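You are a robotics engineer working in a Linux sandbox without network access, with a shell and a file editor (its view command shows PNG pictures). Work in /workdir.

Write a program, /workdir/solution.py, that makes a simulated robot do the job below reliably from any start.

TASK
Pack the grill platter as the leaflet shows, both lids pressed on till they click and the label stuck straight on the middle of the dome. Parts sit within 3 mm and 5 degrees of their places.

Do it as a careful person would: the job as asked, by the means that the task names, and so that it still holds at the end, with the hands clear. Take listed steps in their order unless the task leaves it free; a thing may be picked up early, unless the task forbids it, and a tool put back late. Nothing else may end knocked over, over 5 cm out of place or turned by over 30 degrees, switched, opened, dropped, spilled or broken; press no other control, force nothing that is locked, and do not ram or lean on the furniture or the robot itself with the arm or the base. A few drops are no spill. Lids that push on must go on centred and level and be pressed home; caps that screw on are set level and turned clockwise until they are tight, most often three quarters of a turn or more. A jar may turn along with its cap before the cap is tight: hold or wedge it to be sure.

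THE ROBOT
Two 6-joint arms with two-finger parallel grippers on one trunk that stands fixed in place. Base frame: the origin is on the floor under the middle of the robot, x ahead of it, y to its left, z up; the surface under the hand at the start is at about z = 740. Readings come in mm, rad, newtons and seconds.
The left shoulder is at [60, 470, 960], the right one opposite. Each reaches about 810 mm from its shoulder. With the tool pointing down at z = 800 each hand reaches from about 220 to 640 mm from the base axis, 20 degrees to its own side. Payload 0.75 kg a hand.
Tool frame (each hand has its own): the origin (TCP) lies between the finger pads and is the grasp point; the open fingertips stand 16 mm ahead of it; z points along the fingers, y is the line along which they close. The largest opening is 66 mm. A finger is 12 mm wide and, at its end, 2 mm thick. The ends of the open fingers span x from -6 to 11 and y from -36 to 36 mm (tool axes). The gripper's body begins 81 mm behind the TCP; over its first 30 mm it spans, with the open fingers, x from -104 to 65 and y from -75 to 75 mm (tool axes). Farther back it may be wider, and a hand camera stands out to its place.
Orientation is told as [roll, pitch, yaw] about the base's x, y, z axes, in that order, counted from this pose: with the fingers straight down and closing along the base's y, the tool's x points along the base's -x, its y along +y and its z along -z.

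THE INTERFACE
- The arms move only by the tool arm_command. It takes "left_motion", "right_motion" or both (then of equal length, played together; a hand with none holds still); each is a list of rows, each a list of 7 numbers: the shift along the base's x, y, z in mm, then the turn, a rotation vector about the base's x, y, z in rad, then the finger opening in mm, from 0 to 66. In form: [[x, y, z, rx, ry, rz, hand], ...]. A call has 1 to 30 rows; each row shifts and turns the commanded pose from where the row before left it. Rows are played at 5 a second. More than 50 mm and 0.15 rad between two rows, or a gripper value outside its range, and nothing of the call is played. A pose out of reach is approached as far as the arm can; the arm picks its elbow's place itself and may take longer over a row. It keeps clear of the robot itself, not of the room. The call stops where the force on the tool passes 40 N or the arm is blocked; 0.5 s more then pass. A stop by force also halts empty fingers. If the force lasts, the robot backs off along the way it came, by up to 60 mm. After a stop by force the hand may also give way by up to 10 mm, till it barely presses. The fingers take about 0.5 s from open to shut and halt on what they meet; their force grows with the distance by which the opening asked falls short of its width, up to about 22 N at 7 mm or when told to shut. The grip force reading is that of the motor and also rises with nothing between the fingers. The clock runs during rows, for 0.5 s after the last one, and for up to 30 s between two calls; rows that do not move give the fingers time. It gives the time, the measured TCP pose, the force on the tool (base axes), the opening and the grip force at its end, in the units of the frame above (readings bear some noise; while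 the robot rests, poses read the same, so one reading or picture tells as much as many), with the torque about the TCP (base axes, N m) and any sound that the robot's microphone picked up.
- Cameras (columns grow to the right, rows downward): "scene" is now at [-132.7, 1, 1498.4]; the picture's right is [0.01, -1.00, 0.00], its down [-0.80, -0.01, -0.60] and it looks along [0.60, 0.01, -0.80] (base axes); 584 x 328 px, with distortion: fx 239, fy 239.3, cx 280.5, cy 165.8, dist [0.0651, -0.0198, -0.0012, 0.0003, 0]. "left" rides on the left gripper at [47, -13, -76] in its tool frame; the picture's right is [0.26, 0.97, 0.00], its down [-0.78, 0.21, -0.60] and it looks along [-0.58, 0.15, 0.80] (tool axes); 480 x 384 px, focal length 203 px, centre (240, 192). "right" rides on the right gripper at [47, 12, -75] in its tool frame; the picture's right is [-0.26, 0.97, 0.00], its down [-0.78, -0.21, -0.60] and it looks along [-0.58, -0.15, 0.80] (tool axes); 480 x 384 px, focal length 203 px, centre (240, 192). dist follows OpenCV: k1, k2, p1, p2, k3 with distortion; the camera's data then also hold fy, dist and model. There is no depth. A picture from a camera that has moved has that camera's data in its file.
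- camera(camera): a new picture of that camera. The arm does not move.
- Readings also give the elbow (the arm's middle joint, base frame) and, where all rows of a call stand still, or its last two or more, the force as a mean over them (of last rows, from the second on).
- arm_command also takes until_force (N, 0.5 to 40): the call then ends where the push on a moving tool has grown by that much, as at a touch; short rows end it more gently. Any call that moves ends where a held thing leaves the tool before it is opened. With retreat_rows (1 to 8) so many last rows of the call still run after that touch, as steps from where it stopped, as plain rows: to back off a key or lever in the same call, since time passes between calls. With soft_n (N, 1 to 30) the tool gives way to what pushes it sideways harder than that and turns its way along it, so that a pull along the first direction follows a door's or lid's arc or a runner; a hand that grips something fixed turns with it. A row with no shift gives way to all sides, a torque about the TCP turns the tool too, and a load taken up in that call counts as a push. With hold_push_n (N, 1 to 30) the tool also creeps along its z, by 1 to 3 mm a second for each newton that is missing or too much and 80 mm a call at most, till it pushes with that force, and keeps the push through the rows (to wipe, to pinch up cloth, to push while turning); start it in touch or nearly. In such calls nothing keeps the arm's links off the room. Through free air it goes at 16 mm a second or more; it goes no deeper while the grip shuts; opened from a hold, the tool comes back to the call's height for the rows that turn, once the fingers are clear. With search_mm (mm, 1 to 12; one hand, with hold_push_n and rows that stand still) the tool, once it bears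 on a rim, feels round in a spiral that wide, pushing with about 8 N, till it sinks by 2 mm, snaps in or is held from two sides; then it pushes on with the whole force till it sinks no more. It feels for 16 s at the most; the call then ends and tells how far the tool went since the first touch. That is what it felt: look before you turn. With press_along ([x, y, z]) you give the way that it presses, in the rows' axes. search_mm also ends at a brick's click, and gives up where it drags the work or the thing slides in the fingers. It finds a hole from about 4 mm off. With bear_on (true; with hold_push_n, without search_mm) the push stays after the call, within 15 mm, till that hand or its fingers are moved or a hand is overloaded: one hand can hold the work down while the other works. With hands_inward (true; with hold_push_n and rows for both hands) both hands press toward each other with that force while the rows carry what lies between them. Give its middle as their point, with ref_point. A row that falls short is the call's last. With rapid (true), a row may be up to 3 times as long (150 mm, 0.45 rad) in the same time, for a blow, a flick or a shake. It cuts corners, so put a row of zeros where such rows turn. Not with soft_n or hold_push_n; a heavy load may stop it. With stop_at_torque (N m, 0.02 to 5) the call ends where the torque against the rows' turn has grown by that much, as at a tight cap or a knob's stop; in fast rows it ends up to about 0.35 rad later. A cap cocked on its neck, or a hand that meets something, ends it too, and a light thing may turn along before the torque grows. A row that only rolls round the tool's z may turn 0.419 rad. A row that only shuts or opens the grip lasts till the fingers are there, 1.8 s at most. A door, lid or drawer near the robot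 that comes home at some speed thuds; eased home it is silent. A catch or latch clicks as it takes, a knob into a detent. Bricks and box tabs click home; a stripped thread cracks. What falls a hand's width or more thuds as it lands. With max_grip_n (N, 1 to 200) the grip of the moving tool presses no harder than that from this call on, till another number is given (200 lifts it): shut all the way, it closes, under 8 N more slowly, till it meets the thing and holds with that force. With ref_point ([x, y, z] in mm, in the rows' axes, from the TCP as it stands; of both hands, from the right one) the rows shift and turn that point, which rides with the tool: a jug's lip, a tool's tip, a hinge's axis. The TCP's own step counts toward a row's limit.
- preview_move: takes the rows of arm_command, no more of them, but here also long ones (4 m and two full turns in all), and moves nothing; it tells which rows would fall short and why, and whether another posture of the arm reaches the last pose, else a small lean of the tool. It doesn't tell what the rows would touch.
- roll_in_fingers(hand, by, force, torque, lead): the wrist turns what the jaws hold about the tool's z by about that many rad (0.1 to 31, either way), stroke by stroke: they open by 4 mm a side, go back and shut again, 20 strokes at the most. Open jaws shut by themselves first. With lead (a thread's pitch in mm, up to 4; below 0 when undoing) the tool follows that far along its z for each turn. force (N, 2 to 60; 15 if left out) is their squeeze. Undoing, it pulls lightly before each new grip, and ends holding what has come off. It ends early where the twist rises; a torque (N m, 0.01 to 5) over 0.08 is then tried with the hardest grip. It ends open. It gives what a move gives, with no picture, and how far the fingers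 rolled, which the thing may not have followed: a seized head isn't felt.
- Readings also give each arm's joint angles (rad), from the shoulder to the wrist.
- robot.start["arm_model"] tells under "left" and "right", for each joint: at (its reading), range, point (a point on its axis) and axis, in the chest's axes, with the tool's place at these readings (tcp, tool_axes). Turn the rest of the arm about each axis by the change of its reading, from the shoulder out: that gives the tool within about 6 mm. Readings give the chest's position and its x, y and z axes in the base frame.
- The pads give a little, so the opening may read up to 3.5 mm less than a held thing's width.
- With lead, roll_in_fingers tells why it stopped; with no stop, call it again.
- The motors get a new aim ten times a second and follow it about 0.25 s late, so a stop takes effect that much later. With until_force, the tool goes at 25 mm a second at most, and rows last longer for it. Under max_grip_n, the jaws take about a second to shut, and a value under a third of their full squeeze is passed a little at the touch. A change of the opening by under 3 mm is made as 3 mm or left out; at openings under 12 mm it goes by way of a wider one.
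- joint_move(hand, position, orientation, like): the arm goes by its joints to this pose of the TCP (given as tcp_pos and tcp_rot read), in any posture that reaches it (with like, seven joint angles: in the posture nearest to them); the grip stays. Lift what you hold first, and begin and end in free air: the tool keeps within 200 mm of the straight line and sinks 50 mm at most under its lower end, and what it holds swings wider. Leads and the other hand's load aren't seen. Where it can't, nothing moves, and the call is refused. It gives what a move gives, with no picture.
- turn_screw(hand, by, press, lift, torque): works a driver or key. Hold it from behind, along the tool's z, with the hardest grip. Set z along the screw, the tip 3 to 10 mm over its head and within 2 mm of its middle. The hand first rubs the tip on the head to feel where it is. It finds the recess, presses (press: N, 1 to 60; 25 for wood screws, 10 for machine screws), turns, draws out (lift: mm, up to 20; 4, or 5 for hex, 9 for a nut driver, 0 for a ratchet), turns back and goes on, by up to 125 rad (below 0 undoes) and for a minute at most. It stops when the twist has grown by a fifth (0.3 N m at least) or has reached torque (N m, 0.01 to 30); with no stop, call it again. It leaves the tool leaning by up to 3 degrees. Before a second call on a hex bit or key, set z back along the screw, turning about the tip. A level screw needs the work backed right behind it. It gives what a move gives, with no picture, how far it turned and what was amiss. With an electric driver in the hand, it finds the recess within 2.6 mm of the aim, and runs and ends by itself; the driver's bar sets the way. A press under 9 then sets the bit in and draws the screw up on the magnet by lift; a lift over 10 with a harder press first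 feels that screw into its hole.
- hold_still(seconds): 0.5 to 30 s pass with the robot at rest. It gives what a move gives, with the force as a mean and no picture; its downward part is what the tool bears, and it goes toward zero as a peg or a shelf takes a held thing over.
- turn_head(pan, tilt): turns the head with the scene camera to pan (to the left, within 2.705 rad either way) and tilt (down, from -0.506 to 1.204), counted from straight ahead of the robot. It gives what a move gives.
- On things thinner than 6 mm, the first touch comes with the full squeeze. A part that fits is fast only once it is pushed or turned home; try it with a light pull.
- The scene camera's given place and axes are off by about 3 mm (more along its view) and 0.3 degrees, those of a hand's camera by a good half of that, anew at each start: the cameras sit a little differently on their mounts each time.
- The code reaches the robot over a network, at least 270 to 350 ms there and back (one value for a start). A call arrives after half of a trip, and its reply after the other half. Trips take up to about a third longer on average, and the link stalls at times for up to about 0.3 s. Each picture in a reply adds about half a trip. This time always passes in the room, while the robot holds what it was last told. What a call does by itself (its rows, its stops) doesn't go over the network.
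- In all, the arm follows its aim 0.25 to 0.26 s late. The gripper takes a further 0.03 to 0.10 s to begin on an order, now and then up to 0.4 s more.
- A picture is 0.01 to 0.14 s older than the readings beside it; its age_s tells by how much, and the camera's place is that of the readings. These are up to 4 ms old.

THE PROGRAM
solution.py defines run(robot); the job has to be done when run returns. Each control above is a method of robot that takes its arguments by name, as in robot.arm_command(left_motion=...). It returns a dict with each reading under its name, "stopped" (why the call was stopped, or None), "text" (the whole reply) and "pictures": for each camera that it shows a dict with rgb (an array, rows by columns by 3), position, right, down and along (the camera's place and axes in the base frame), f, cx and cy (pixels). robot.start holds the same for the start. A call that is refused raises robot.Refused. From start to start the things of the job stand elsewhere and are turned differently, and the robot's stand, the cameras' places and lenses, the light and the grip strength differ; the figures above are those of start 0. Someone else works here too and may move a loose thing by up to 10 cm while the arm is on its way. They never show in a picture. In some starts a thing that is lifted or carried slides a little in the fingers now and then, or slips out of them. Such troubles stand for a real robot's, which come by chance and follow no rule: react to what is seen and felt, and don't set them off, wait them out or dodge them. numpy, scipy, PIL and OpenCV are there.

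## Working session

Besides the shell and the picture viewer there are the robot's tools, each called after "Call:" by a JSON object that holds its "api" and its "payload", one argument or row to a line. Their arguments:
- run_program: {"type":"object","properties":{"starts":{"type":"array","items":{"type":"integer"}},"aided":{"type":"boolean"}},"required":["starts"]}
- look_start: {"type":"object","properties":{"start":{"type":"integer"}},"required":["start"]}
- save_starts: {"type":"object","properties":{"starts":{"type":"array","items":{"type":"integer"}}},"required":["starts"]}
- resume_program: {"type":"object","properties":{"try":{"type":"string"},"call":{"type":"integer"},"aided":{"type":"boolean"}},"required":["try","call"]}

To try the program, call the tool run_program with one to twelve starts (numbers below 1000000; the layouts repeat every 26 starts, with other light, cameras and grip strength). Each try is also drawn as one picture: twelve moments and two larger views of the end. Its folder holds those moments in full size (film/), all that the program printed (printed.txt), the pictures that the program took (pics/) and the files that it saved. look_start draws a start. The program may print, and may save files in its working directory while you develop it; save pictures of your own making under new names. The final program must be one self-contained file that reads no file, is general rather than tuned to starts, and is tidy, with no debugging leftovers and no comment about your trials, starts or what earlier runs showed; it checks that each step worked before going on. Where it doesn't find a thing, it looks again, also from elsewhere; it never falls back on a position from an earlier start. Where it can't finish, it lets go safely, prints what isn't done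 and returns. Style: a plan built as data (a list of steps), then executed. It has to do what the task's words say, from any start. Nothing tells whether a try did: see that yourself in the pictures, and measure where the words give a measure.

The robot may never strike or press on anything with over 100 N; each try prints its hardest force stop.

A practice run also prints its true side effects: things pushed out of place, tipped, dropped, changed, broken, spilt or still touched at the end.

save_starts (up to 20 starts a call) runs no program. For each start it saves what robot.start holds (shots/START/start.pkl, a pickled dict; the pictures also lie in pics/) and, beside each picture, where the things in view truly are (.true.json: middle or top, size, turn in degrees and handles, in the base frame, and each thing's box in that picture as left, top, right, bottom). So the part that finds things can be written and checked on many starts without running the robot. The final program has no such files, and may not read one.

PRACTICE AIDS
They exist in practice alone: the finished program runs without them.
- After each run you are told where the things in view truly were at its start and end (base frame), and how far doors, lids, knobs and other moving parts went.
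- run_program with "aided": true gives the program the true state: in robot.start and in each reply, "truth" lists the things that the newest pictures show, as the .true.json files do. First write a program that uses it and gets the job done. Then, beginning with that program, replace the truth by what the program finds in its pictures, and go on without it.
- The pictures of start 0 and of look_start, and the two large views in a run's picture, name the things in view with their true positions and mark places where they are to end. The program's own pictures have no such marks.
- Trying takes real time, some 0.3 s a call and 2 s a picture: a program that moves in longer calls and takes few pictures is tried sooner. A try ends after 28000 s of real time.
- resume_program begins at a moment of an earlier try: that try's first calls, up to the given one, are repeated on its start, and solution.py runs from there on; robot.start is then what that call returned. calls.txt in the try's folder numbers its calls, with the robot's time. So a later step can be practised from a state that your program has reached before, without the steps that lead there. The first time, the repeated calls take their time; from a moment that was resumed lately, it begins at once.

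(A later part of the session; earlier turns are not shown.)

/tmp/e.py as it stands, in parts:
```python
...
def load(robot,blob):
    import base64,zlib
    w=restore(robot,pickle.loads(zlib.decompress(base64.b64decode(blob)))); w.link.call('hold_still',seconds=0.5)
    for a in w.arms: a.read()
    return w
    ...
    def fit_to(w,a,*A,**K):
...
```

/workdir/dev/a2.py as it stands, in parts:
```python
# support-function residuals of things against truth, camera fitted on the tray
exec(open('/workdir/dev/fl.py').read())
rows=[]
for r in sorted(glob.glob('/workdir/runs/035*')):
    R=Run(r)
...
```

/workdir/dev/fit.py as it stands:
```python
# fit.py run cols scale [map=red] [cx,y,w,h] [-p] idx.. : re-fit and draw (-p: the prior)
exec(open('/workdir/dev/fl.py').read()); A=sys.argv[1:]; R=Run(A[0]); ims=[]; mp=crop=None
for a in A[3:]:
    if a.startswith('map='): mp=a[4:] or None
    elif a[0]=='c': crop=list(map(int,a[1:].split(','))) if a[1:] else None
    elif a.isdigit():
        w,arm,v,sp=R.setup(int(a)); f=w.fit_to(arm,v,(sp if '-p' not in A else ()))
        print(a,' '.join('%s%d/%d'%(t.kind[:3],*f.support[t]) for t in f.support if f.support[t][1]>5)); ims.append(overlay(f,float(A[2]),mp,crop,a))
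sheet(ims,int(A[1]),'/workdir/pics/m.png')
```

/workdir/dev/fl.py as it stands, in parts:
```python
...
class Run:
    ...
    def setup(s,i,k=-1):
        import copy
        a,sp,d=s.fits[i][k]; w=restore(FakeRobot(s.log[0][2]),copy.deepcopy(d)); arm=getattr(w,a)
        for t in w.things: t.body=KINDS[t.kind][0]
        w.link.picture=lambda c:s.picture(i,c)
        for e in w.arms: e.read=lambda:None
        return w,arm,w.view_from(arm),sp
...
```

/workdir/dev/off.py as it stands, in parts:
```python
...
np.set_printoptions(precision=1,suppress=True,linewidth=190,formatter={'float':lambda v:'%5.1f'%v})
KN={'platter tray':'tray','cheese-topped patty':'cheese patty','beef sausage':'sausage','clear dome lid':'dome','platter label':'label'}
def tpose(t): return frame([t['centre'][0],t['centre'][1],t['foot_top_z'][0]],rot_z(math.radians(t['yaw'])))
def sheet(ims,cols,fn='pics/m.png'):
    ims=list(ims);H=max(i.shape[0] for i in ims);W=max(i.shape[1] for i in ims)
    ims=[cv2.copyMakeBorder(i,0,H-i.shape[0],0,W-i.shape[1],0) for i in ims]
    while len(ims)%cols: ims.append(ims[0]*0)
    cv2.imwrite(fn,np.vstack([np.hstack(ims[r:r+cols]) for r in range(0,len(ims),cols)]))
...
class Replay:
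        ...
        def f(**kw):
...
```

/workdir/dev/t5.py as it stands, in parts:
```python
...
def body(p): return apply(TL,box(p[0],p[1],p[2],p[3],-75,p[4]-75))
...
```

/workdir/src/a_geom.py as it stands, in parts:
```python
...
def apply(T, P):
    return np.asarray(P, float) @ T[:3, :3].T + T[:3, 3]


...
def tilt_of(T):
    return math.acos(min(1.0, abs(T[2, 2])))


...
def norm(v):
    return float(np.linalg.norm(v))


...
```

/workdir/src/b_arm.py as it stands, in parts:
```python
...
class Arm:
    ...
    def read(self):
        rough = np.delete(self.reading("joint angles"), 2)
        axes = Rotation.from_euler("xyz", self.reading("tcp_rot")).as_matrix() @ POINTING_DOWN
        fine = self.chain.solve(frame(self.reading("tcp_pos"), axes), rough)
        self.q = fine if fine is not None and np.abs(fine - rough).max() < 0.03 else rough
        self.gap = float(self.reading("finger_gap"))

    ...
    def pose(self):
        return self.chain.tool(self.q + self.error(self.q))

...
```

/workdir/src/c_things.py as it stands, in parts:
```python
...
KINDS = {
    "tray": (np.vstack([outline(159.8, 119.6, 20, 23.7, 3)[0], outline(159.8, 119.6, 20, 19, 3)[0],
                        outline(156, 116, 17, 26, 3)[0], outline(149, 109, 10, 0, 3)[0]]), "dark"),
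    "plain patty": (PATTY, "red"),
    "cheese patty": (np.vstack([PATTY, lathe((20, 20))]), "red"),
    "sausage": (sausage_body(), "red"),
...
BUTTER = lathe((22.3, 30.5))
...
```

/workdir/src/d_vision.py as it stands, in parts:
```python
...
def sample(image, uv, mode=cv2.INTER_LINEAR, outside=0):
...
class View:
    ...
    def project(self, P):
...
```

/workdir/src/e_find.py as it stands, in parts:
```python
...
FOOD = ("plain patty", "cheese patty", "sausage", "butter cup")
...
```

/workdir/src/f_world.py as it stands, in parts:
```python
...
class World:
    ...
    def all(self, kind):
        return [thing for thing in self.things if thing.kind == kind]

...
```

View /workdir/pics/m.png

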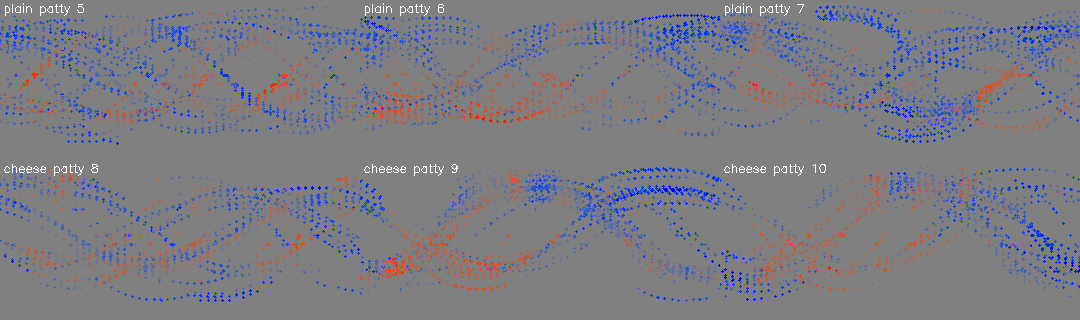

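```bash
cd /workdir; sed -n '/STEP 11/,$p' runs/035_start3/trace.txt | cut -c1-220 | head -50; echo; sed -n '/STEP 7/,$p' runs/035_start5/trace.txt | cut -c1-220 | head -50; grep -A12 TROUBLE runs/035_start1/trace.txt | cut -c1-200
```

```text
265 STEP 11 put the butter cup in the middle t 623.2
265 PICK left butter cup [551.4 -24.5 740.0] tilt 41 stretch 0.935
  267 look l [ -1.3  -1.5   0.7] [ -0.1   0.1  -0.0] tra28/40 lab87/95 cup45/55
  269 look l [  0.0  -0.1   0.3] [  0.0  -0.1   0.0] tra32/48 cup33/49
    270 ease [ -0.9   0.8 -39.8] -> [  0.0  -1.7   1.1] 0.7deg
    271 ease [  0.0  -1.7   0.0] -> [  0.3   0.1  -1.0] 0.2deg
  274 look l [  0.1  -0.1   0.2] [ -0.0   0.0   0.1] tra34/44 but57/57 cup33/39
  274 look l [  0.1  -0.0   0.2] [ -0.0  -0.0   0.1] tra37/52 but57/57 cup33/39
   held gap 48.1 [  0.2   0.1  -0.2] [  0.2   0.0   0.2] truth [-10.3  -5.9] z[774.0, 806.0] yaw -94 tilt 0
TROUBLE the left arm was stopped: stopped in row 12 (left hand): the held thing left the tool; the commanded pose is now the measured one
  288 look l [ -0.4   0.6  -0.3] [  0.1   0.1  -0.1] tra272/285
  291 look l [ -0.5   1.1   0.1] [ -0.2   0.1  -0.0] tra149/149 lab27/28 dom114/136
  294 look l [  0.9   0.0  -1.2] [ -0.1  -0.1   0.0] tra213/221 dom113/213
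   295 found tray [557.8 275.0 740.0] 89 truth [-17.8 -86.0] z[740.0, 766.0] yaw -92 tilt 0
296 PICK left butter cup [570.9 152.9 782.5] tilt 15 stretch 0.913
  299 look l [ -0.0  -0.2   2.8] [  0.2  -0.3  -0.7] tra73/130 pla0/30 che13/31 sau34/62 sau28/98 but0/66 cup10/10
TROUBLE the butter cup isn't where it should be
   305 found tray [547.5 198.6 740.0] 89 truth [ -7.5  -9.6] z[740.0, 766.0] yaw -92 tilt 0
305 PICK left butter cup [563.4  79.9 782.5] tilt 27 stretch 0.905
  308 look l [ -0.2  -0.2  -2.2] [ -0.3   0.4   0.5] tra91/95 lab8/10 but3/75 cup39/45
TROUBLE the butter cup isn't where it should be
  320 look l [ -0.6   0.5   1.2] [  0.1   0.2   0.1] tra271/277 lab58/63 cup17/26
  323 look l [  0.2   0.3  -1.7] [ -0.1   0.0   0.1] tra250/256 pla15/40 dom106/132
  326 look l [  0.5  -0.7  -0.8] [ -0.2   0.1   0.0] tra118/118 pla11/34 dom220/281
  330 look r [ -0.0   0.2  -1.1] [ -0.0   0.1   0.4] tra125/136 lab47/48 cup15/17
   331 found butter cup [558.5 -12.0 740.0] 0 truth [-11.5   9.0] z[730.0, 795.0] yaw -158 tilt 82
332 PICK left butter cup [558.5 -12.0 740.0] tilt 41 stretch 0.929
  335 look l [ -0.7  -1.1   0.0] [  0.0  -0.0  -0.1] tra30/36 lab75/86 but12/58 cup37/48
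TROUBLE the butter cup isn't where it should be
  347 look l [ -0.8   0.3   0.2] [  0.1   0.2   0.1] tra270/277 lab56/63 cup17/26
  350 look l [  0.1  -0.0  -0.6] [ -0.1  -0.1   0.1] tra254/258 pla12/39 dom91/133
  353 look l [  0.0  -0.5  -0.8] [ -0.2   0.3  -0.0] tra121/125 pla9/31 dom224/285
  357 look r [ -0.4   0.8  -0.4] [  0.1   0.2   0.2] tra137/152 lab52/54 cup16/17
   358 found butter cup [556.8  -9.1 740.0] 0 truth [ -9.8   6.1] z[730.0, 795.0] yaw -158 tilt 82
359 PICK left butter cup [556.8  -9.1 740.0] tilt 37 stretch 0.941
  362 look l [ -0.7  -1.1   0.2] [ -0.0  -0.1  -0.1] tra45/48 lab73/85 but11/66 cup37/47
TROUBLE the butter cup isn't where it should be

172 STEP 7 pack a sausage t 429.7
172 PICK left sausage [286.0 282.0 748.0] tilt 28 stretch 0.370
  177 look l [ -1.3  -0.1  -0.5] [ -0.0   0.2  -0.2] tra328/364 pla34/59 che5/14
  179 look l [  0.3  -0.9   0.8] [ -0.3   0.0   0.0] tra183/221 pla20/42
    180 ease [  0.1   0.5 -30.1] -> [  1.5  -3.5   1.0] 1.4deg
    181 ease [  1.5  -3.5   0.0] -> [  0.6  -0.9   0.3] 0.5deg
    182 ease [  0.6  -0.9   1.3] -> [ -0.6   0.8   0.5] 0.2deg
  185 look l [ -0.4   0.5  -0.4] [  0.1   0.1  -0.0] tra201/246 pla20/43 sau86/112
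   held gap 22.3 [ -1.9   0.2   1.6] [  0.3  -1.4   0.4] truth [ -7.2  -1.1] z[782.0, 805.0] yaw -91 tilt 0
  188 look l [ -0.7   0.0  -0.9] [  0.0   0.2   0.1] tra90/116 sau105/108
  190 look l [ -0.4  -0.3  -0.2] [ -0.0   0.1  -0.1] tra102/127 sau102/108
  190 look l [ -0.4  -0.3  -0.2] [ -0.0   0.0  -0.1] tra102/127 sau102/108
    191 ease [ -1.4  -1.5   0.0] -> [ -0.4  -0.4  -0.9] 0.3deg
    192 ease [ -0.4  -0.4  -4.1] -> [ -0.8  -0.1  -1.3] 0.7deg
  193 look l [  0.3  -0.1  -0.0] [ -0.0  -0.1   0.0] tra95/122 sau101/108
  193 look l [  0.2  -0.1  -0.0] [ -0.0  -0.1   0.0] tra96/122 sau102/108
    194 ease [ -1.1   0.1   0.0] -> [ -0.6  -0.0   0.3] 0.6deg
    195 ease [ -0.6  -0.0 -11.1] -> [  0.0  -0.2   1.8] 0.6deg
    196 ease [  0.0  -0.2   1.8] -> [ -0.2  -1.1   1.8] 0.4deg
    197 ease [ -0.2  -1.1   1.8] -> [  0.5  -1.1   1.7] 0.3deg
    198 ease [  0.5  -1.1   1.7] -> [ -0.0  -0.6   0.4] 0.3deg
  201 look l [ -0.4  -0.5  -0.3] [ -0.1   0.2   0.0] tra175/197 pla0/10 cup10/16
201 SET sausage off [ -1.4   3.0   0.0] truth [ -6.5   0.2] z[744.0, 767.0] yaw -87 tilt 0 | tray truth [ -6.9   0.5] 
201 PICK left sausage [612.5 187.8 742.9] tilt 20 stretch 0.910
  203 look l [  0.1   0.3  -0.6] [ -0.1   0.1   0.1] tra136/141 cup11/19
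  205 look l [ -0.1  -0.5   0.1] [  0.1  -0.1  -0.1] tra125/135 cup16/28
    206 ease [ -0.3  -0.3 -32.4] -> [  0.8   0.0  -0.2] 0.5deg
TROUBLE the sausage let the fingers shut to 16 mm
   215 found butter cup [492.0 -101.1 740.0] 0 truth [ -8.0  -0.9] z[740.0, 772.0] yaw -102 tilt 0
  221 look l [ -0.4  -0.1   1.1] [  0.0   0.1   0.2] tra443/534 lab52/56 cup18/19
   222 found tray [496.5 141.7 740.0] -2 truth [ 24.5  41.3] z[740.0, 766.0] yaw -89 tilt 0
   222 found sausage [615.4 185.7 743.0] 90 truth [ -6.4   2.3] z[744.0, 767.0] yaw -88 tilt 0
TROUBLE no hand can bring the sausage to its place
   227 found tray [528.6 186.0 740.0] 91 truth [ -7.6  -3.0] z[740.0, 766.0] yaw -89 tilt 0
TROUBLE no hand can bring the sausage to its place
TROUBLE no hand can bring the sausage to its place
TROUBLE no hand can bring the sausage to its place
TROUBLE the left arm was stopped: stopped in row 7 (left hand): the held thing left the tool; the commanded pose is now the measured one
   53 found plain patty [317.4 -169.5 748.0] 0 truth [ -7.4   2.5] z[748.0, 766.0] yaw -91 tilt 0
53 PICK left plain patty [317.4 -169.5 748.0] tilt 37 stretch 0.933
  56 look l [  0.4  -0.1   0.7] [ -0.1  -0.0   0.1] 
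  58 look l [ -1.0  -0.2  -0.2] [  0.1  -0.0  -0.1] 
    59 ease [  3.5   1.2   0.0] -> [ -0.5   1.1  -2.1] 0.9deg
    60 ease [ -0.5   1.1 -27.1] -> [  0.4  -0.1  -0.0] 0.9deg
  63 look l [  0.2   0.2   0.3] [ -0.0   0.1   0.1] pla73/86
  63 look l [  0.2   0.1   0.2] [ -0.0   0.1   0.1] pla73/86
   held gap 48.8 [  1.8   0.1   0.9] [  0.2  -0.6   0.3] truth [ -7.2   2.8] z[780.0, 798.0] yaw -91 tilt 0
  67 look l [ -0.3   2.6   1.1] [  1.0   0.0  -0.1] tra112/145 pla86/86 sau24/42 dom124/156
  67 look l [ -0.4   2.7   1.0] [  1.1   0.1  -0.1] tra109/146 pla86/86 sau24/42 dom127/156
  69 look l [  0.2  -0.3   0.0] [  0.0  -0.0   0.1] tra154/179 pla85/85 sau10/31 dom93/128
```

View /workdir/runs/035_start3/film.png

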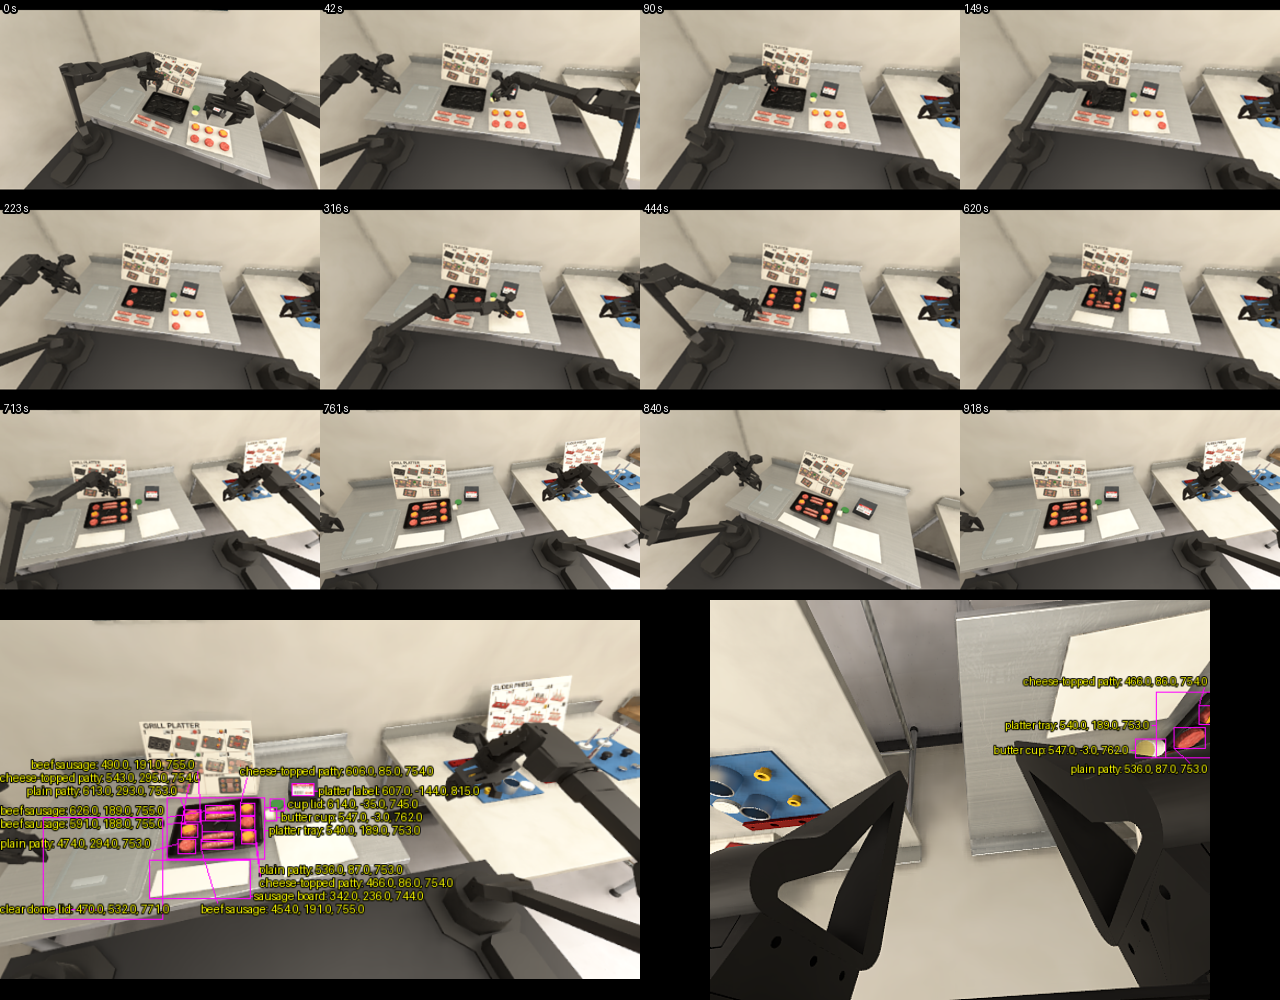

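```bash
cd /workdir; cat > dev/a4.py <<'E'
exec(open('/workdir/dev/off.py').read())
S=np.load('/tmp/supp.npy')
for kind in (2,3):
  for held in (0,1):
    s=S[(S[:,1]==kind)&(S[:,2]==held)]; body=KINDS[FOOD[kind]][0] if kind==2 else BUTTER; res=s[:,7]-(s[:,4:7]@body.T).max(1); el=np.degrees(np.arcsin(s[:,6]))
    if kind==3: print(FOOD[kind],'held',held,' '.join('%d:%.1f(%.1f)'%(e,np.median(res[m]),res[m].std()) for e in range(-70,80,10) for m in [abs(el-e)<5] if m.sum()>20)); continue
    for lo,hi in((0,.1),(.1,.4),(.4,.7),(.7,1)):
        k=(abs(s[:,4])>=lo)&(abs(s[:,4])<hi)
        print(FOOD[kind],'held',held,'nx',lo,' '.join('%d:%.1f(%.1f)'%(e,np.median(res[m]),res[m].std()) for e in range(-70,80,10) for m in [k&(abs(el-e)<5)] if m.sum()>20))
E
python3 dev/a4.py; grep ' look ' runs/035_start5/trace.txt | awk '{print $1}' | sed -n 60,100p | tr '\n' ' '; python3 dev/fit.py 035_start5 3 1.3 177 179 185 193 201 205
```

```text
sausage held 0 nx 0 -50:-0.4(0.4) -40:-0.3(0.6) -30:-0.4(0.4) -20:-0.5(0.5) -10:-0.5(0.6) 0:-0.8(0.6) 10:-0.7(0.6) 20:-1.3(0.8) 30:-0.7(0.7) 40:-1.1(0.5) 50:-0.9(0.5) 60:-0.9(0.8) 70:-1.1(0.5)
sausage held 0 nx 0.1 -40:-0.7(0.4) -30:-0.8(0.6) -20:-1.0(0.4) -10:-1.0(0.8) 0:-1.0(0.7) 10:-0.7(0.7) 20:-0.8(0.7) 30:-1.1(0.7) 40:-1.0(0.5) 50:-1.0(0.5) 60:-1.1(0.5)
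sausage held 0 nx 0.4 -40:-1.2(0.4) -30:-0.9(0.5) -20:-1.1(0.5) -10:-0.5(0.6) 0:-0.9(0.6) 10:-1.0(0.7) 20:-1.0(0.7) 30:-1.1(0.6) 40:-1.0(0.5) 50:-1.2(0.5) 60:-1.2(0.4)
sausage held 0 nx 0.7 -30:-0.8(0.5) -20:-0.5(0.6) -10:-0.2(0.8) 0:0.1(0.8) 10:-0.3(0.9) 20:-0.6(0.7) 30:-1.0(0.6) 40:-1.1(0.5)
sausage held 1 nx 0 -10:-1.5(0.7) 0:-1.4(0.4) 10:-1.2(0.5) 20:-0.4(0.8) 30:-2.2(0.9)
sausage held 1 nx 0.1 -10:-1.8(0.8) 10:-0.6(0.8) 20:-0.5(0.8)
sausage held 1 nx 0.4 -10:-1.9(0.6) 10:-0.4(0.8) 20:-0.4(0.8) 40:-1.2(1.1) 50:-1.1(1.5)
sausage held 1 nx 0.7 -10:-0.7(0.7) 0:-0.1(1.1) 10:0.3(0.9)
butter cup held 0 -40:-0.2(0.3) -30:-0.3(0.3) -20:-0.2(0.5) -10:-0.2(0.5) 0:-0.0(0.4) 10:0.0(0.4) 20:-0.2(0.4) 30:-0.2(0.4) 40:0.1(0.3)
butter cup held 1 -70:-1.1(0.1) -50:-0.1(0.2) -30:0.2(0.3) -20:0.3(0.3) 40:0.2(0.2) 50:0.2(0.2) 60:0.7(0.7)
148 148 150 150 155 155 160 160 165 165 172 177 179 185 188 190 190 193 193 201 203 205 221 177 tra328/364 pla34/59 che5/14 sau39/45 sau92/92 sau39/41 sau105/110
179 tra183/221 pla20/42 sau41/42 sau117/123 sau34/34 sau120/127
185 tra200/246 pla20/43 sau6/6 sau86/112 sau10/10 sau120/130
193 tra92/120 fee26/27 sau102/108 cup5/8
201 tra175/197 fee26/32 pla0/10 che17/18 sau101/102 cup10/16
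205 tra127/137 fee35/44 che25/28 sau114/114 cup16/28
```

View /workdir/pics/m.png

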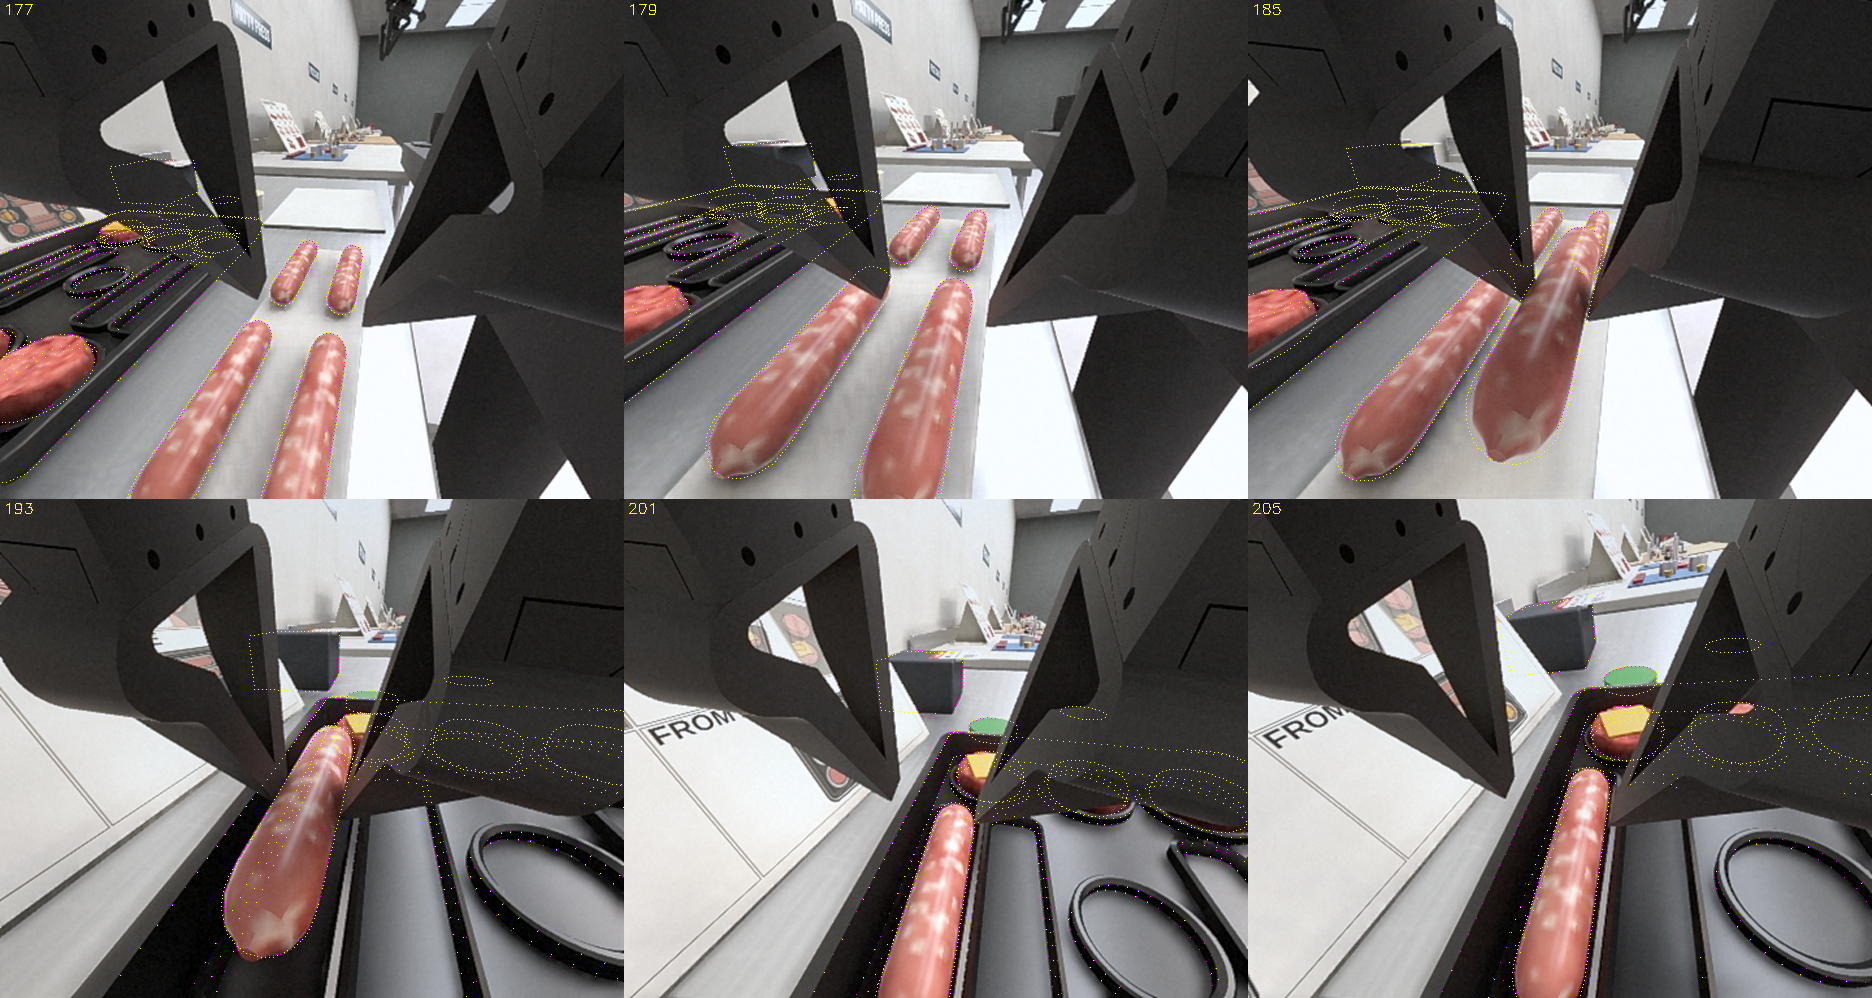

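```bash
cd /workdir; cat > dev/a5.py <<'E'
exec(open('/workdir/dev/off.py').read())
from scipy.optimize import least_squares
S=np.load('/tmp/supp.npy'); np.set_printoptions(formatter={'float':lambda v:'%.2f'%v})
def wts(s): return np.clip(110/s[:,8],0,1.3)*np.where(s[:,2]>0,1.5,1)
s=S[S[:,1]==2]; X=np.array([0,36,43,48,51.5])
def h(p,N):
    rho=np.hypot(N[:,1],N[:,2]); xs=np.r_[X,p[5]]; rs=np.r_[p[:5],1.5]
    return (abs(N[:,:1])*xs+rho[:,None]*rs).max(1)+N[:,2]*p[6]
p0=np.array([11.5,11.3,10.5,8.8,6,55,10.5])
f=least_squares(lambda p:np.r_[(h(p,s[:,4:7])-s[:,7])*wts(s),(p-p0)*2],p0,loss='soft_l1',f_scale=.5); print('sausage',X,f.x,np.median(abs(f.fun)))
s=S[S[:,1]==0]; s=s[(s[:,2]>0)|(s[:,6]>-.1)]; Z=np.array([0,3,8.5,14])
def h(p,N):
    rho=np.hypot(N[:,0],N[:,1]); return (rho[:,None]*p[:5]+N[:,2:]*(np.r_[Z,p[5]]-.7)).max(1)
p0=np.array([23.3,25,25.5,25,23,17.6])
f=least_squares(lambda p:np.r_[(h(p,s[:,4:7])-s[:,7])*wts(s),(p-p0)*2],p0,loss='soft_l1',f_scale=.5); print('patty',Z,f.x,np.median(abs(f.fun)))
E
python3 dev/a5.py; cat > dev/a6.py <<'E'
# rectify cheese tops
exec(open('/workdir/dev/fl.py').read())
ims=[]
for r in sorted(glob.glob('/workdir/runs/035*'))[:4]:
    R=Run(r); n=0
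    for i in [int(l.split()[0]) for l in open(r+'/trace.txt') if 'PICK' in l and 'cheese' in l][:4]:
        i=[j for j in sorted(R.fits) if j>i][0]
        w,arm,v,sp=R.setup(i); w.fit_to(arm,v,sp); th=min(w.all('cheese patty'),key=lambda t:norm(t.place-arm.pose[:3,3]))
        g=np.stack(np.meshgrid(np.arange(-35,35,.25),np.arange(-35,35,.25)),-1); P=apply(th.pose,np.dstack([g,np.full(g.shape[:2],19.5)]))
        im=np.clip(sample(v.rgb,v.project(P)[0])[...,::-1],0,255).astype(np.uint8).copy(); cv2.rectangle(im,(140-68,140-68),(140+68,140+68),(255,0,0)); cv2.circle(im,(140,140),100,(255,255,0)); cv2.putText(im,'%s %d t%.0f'%(r[-1],i,np.degrees(tilt_of(arm.pose))),(3,12),0,.45,(0,0,0)); ims.append(im)
sheet(ims,6)
E
python3 dev/a6.py
```

```text
sausage [0.00 36.00 43.00 48.00 51.50] [11.55 10.89 10.76 9.79 7.22 55.33 10.59] 0.27617743309641063
patty [0.00 3.00 8.50 14.00] [22.97 24.80 25.63 25.02 23.27 17.54] 0.5107126344385398
```

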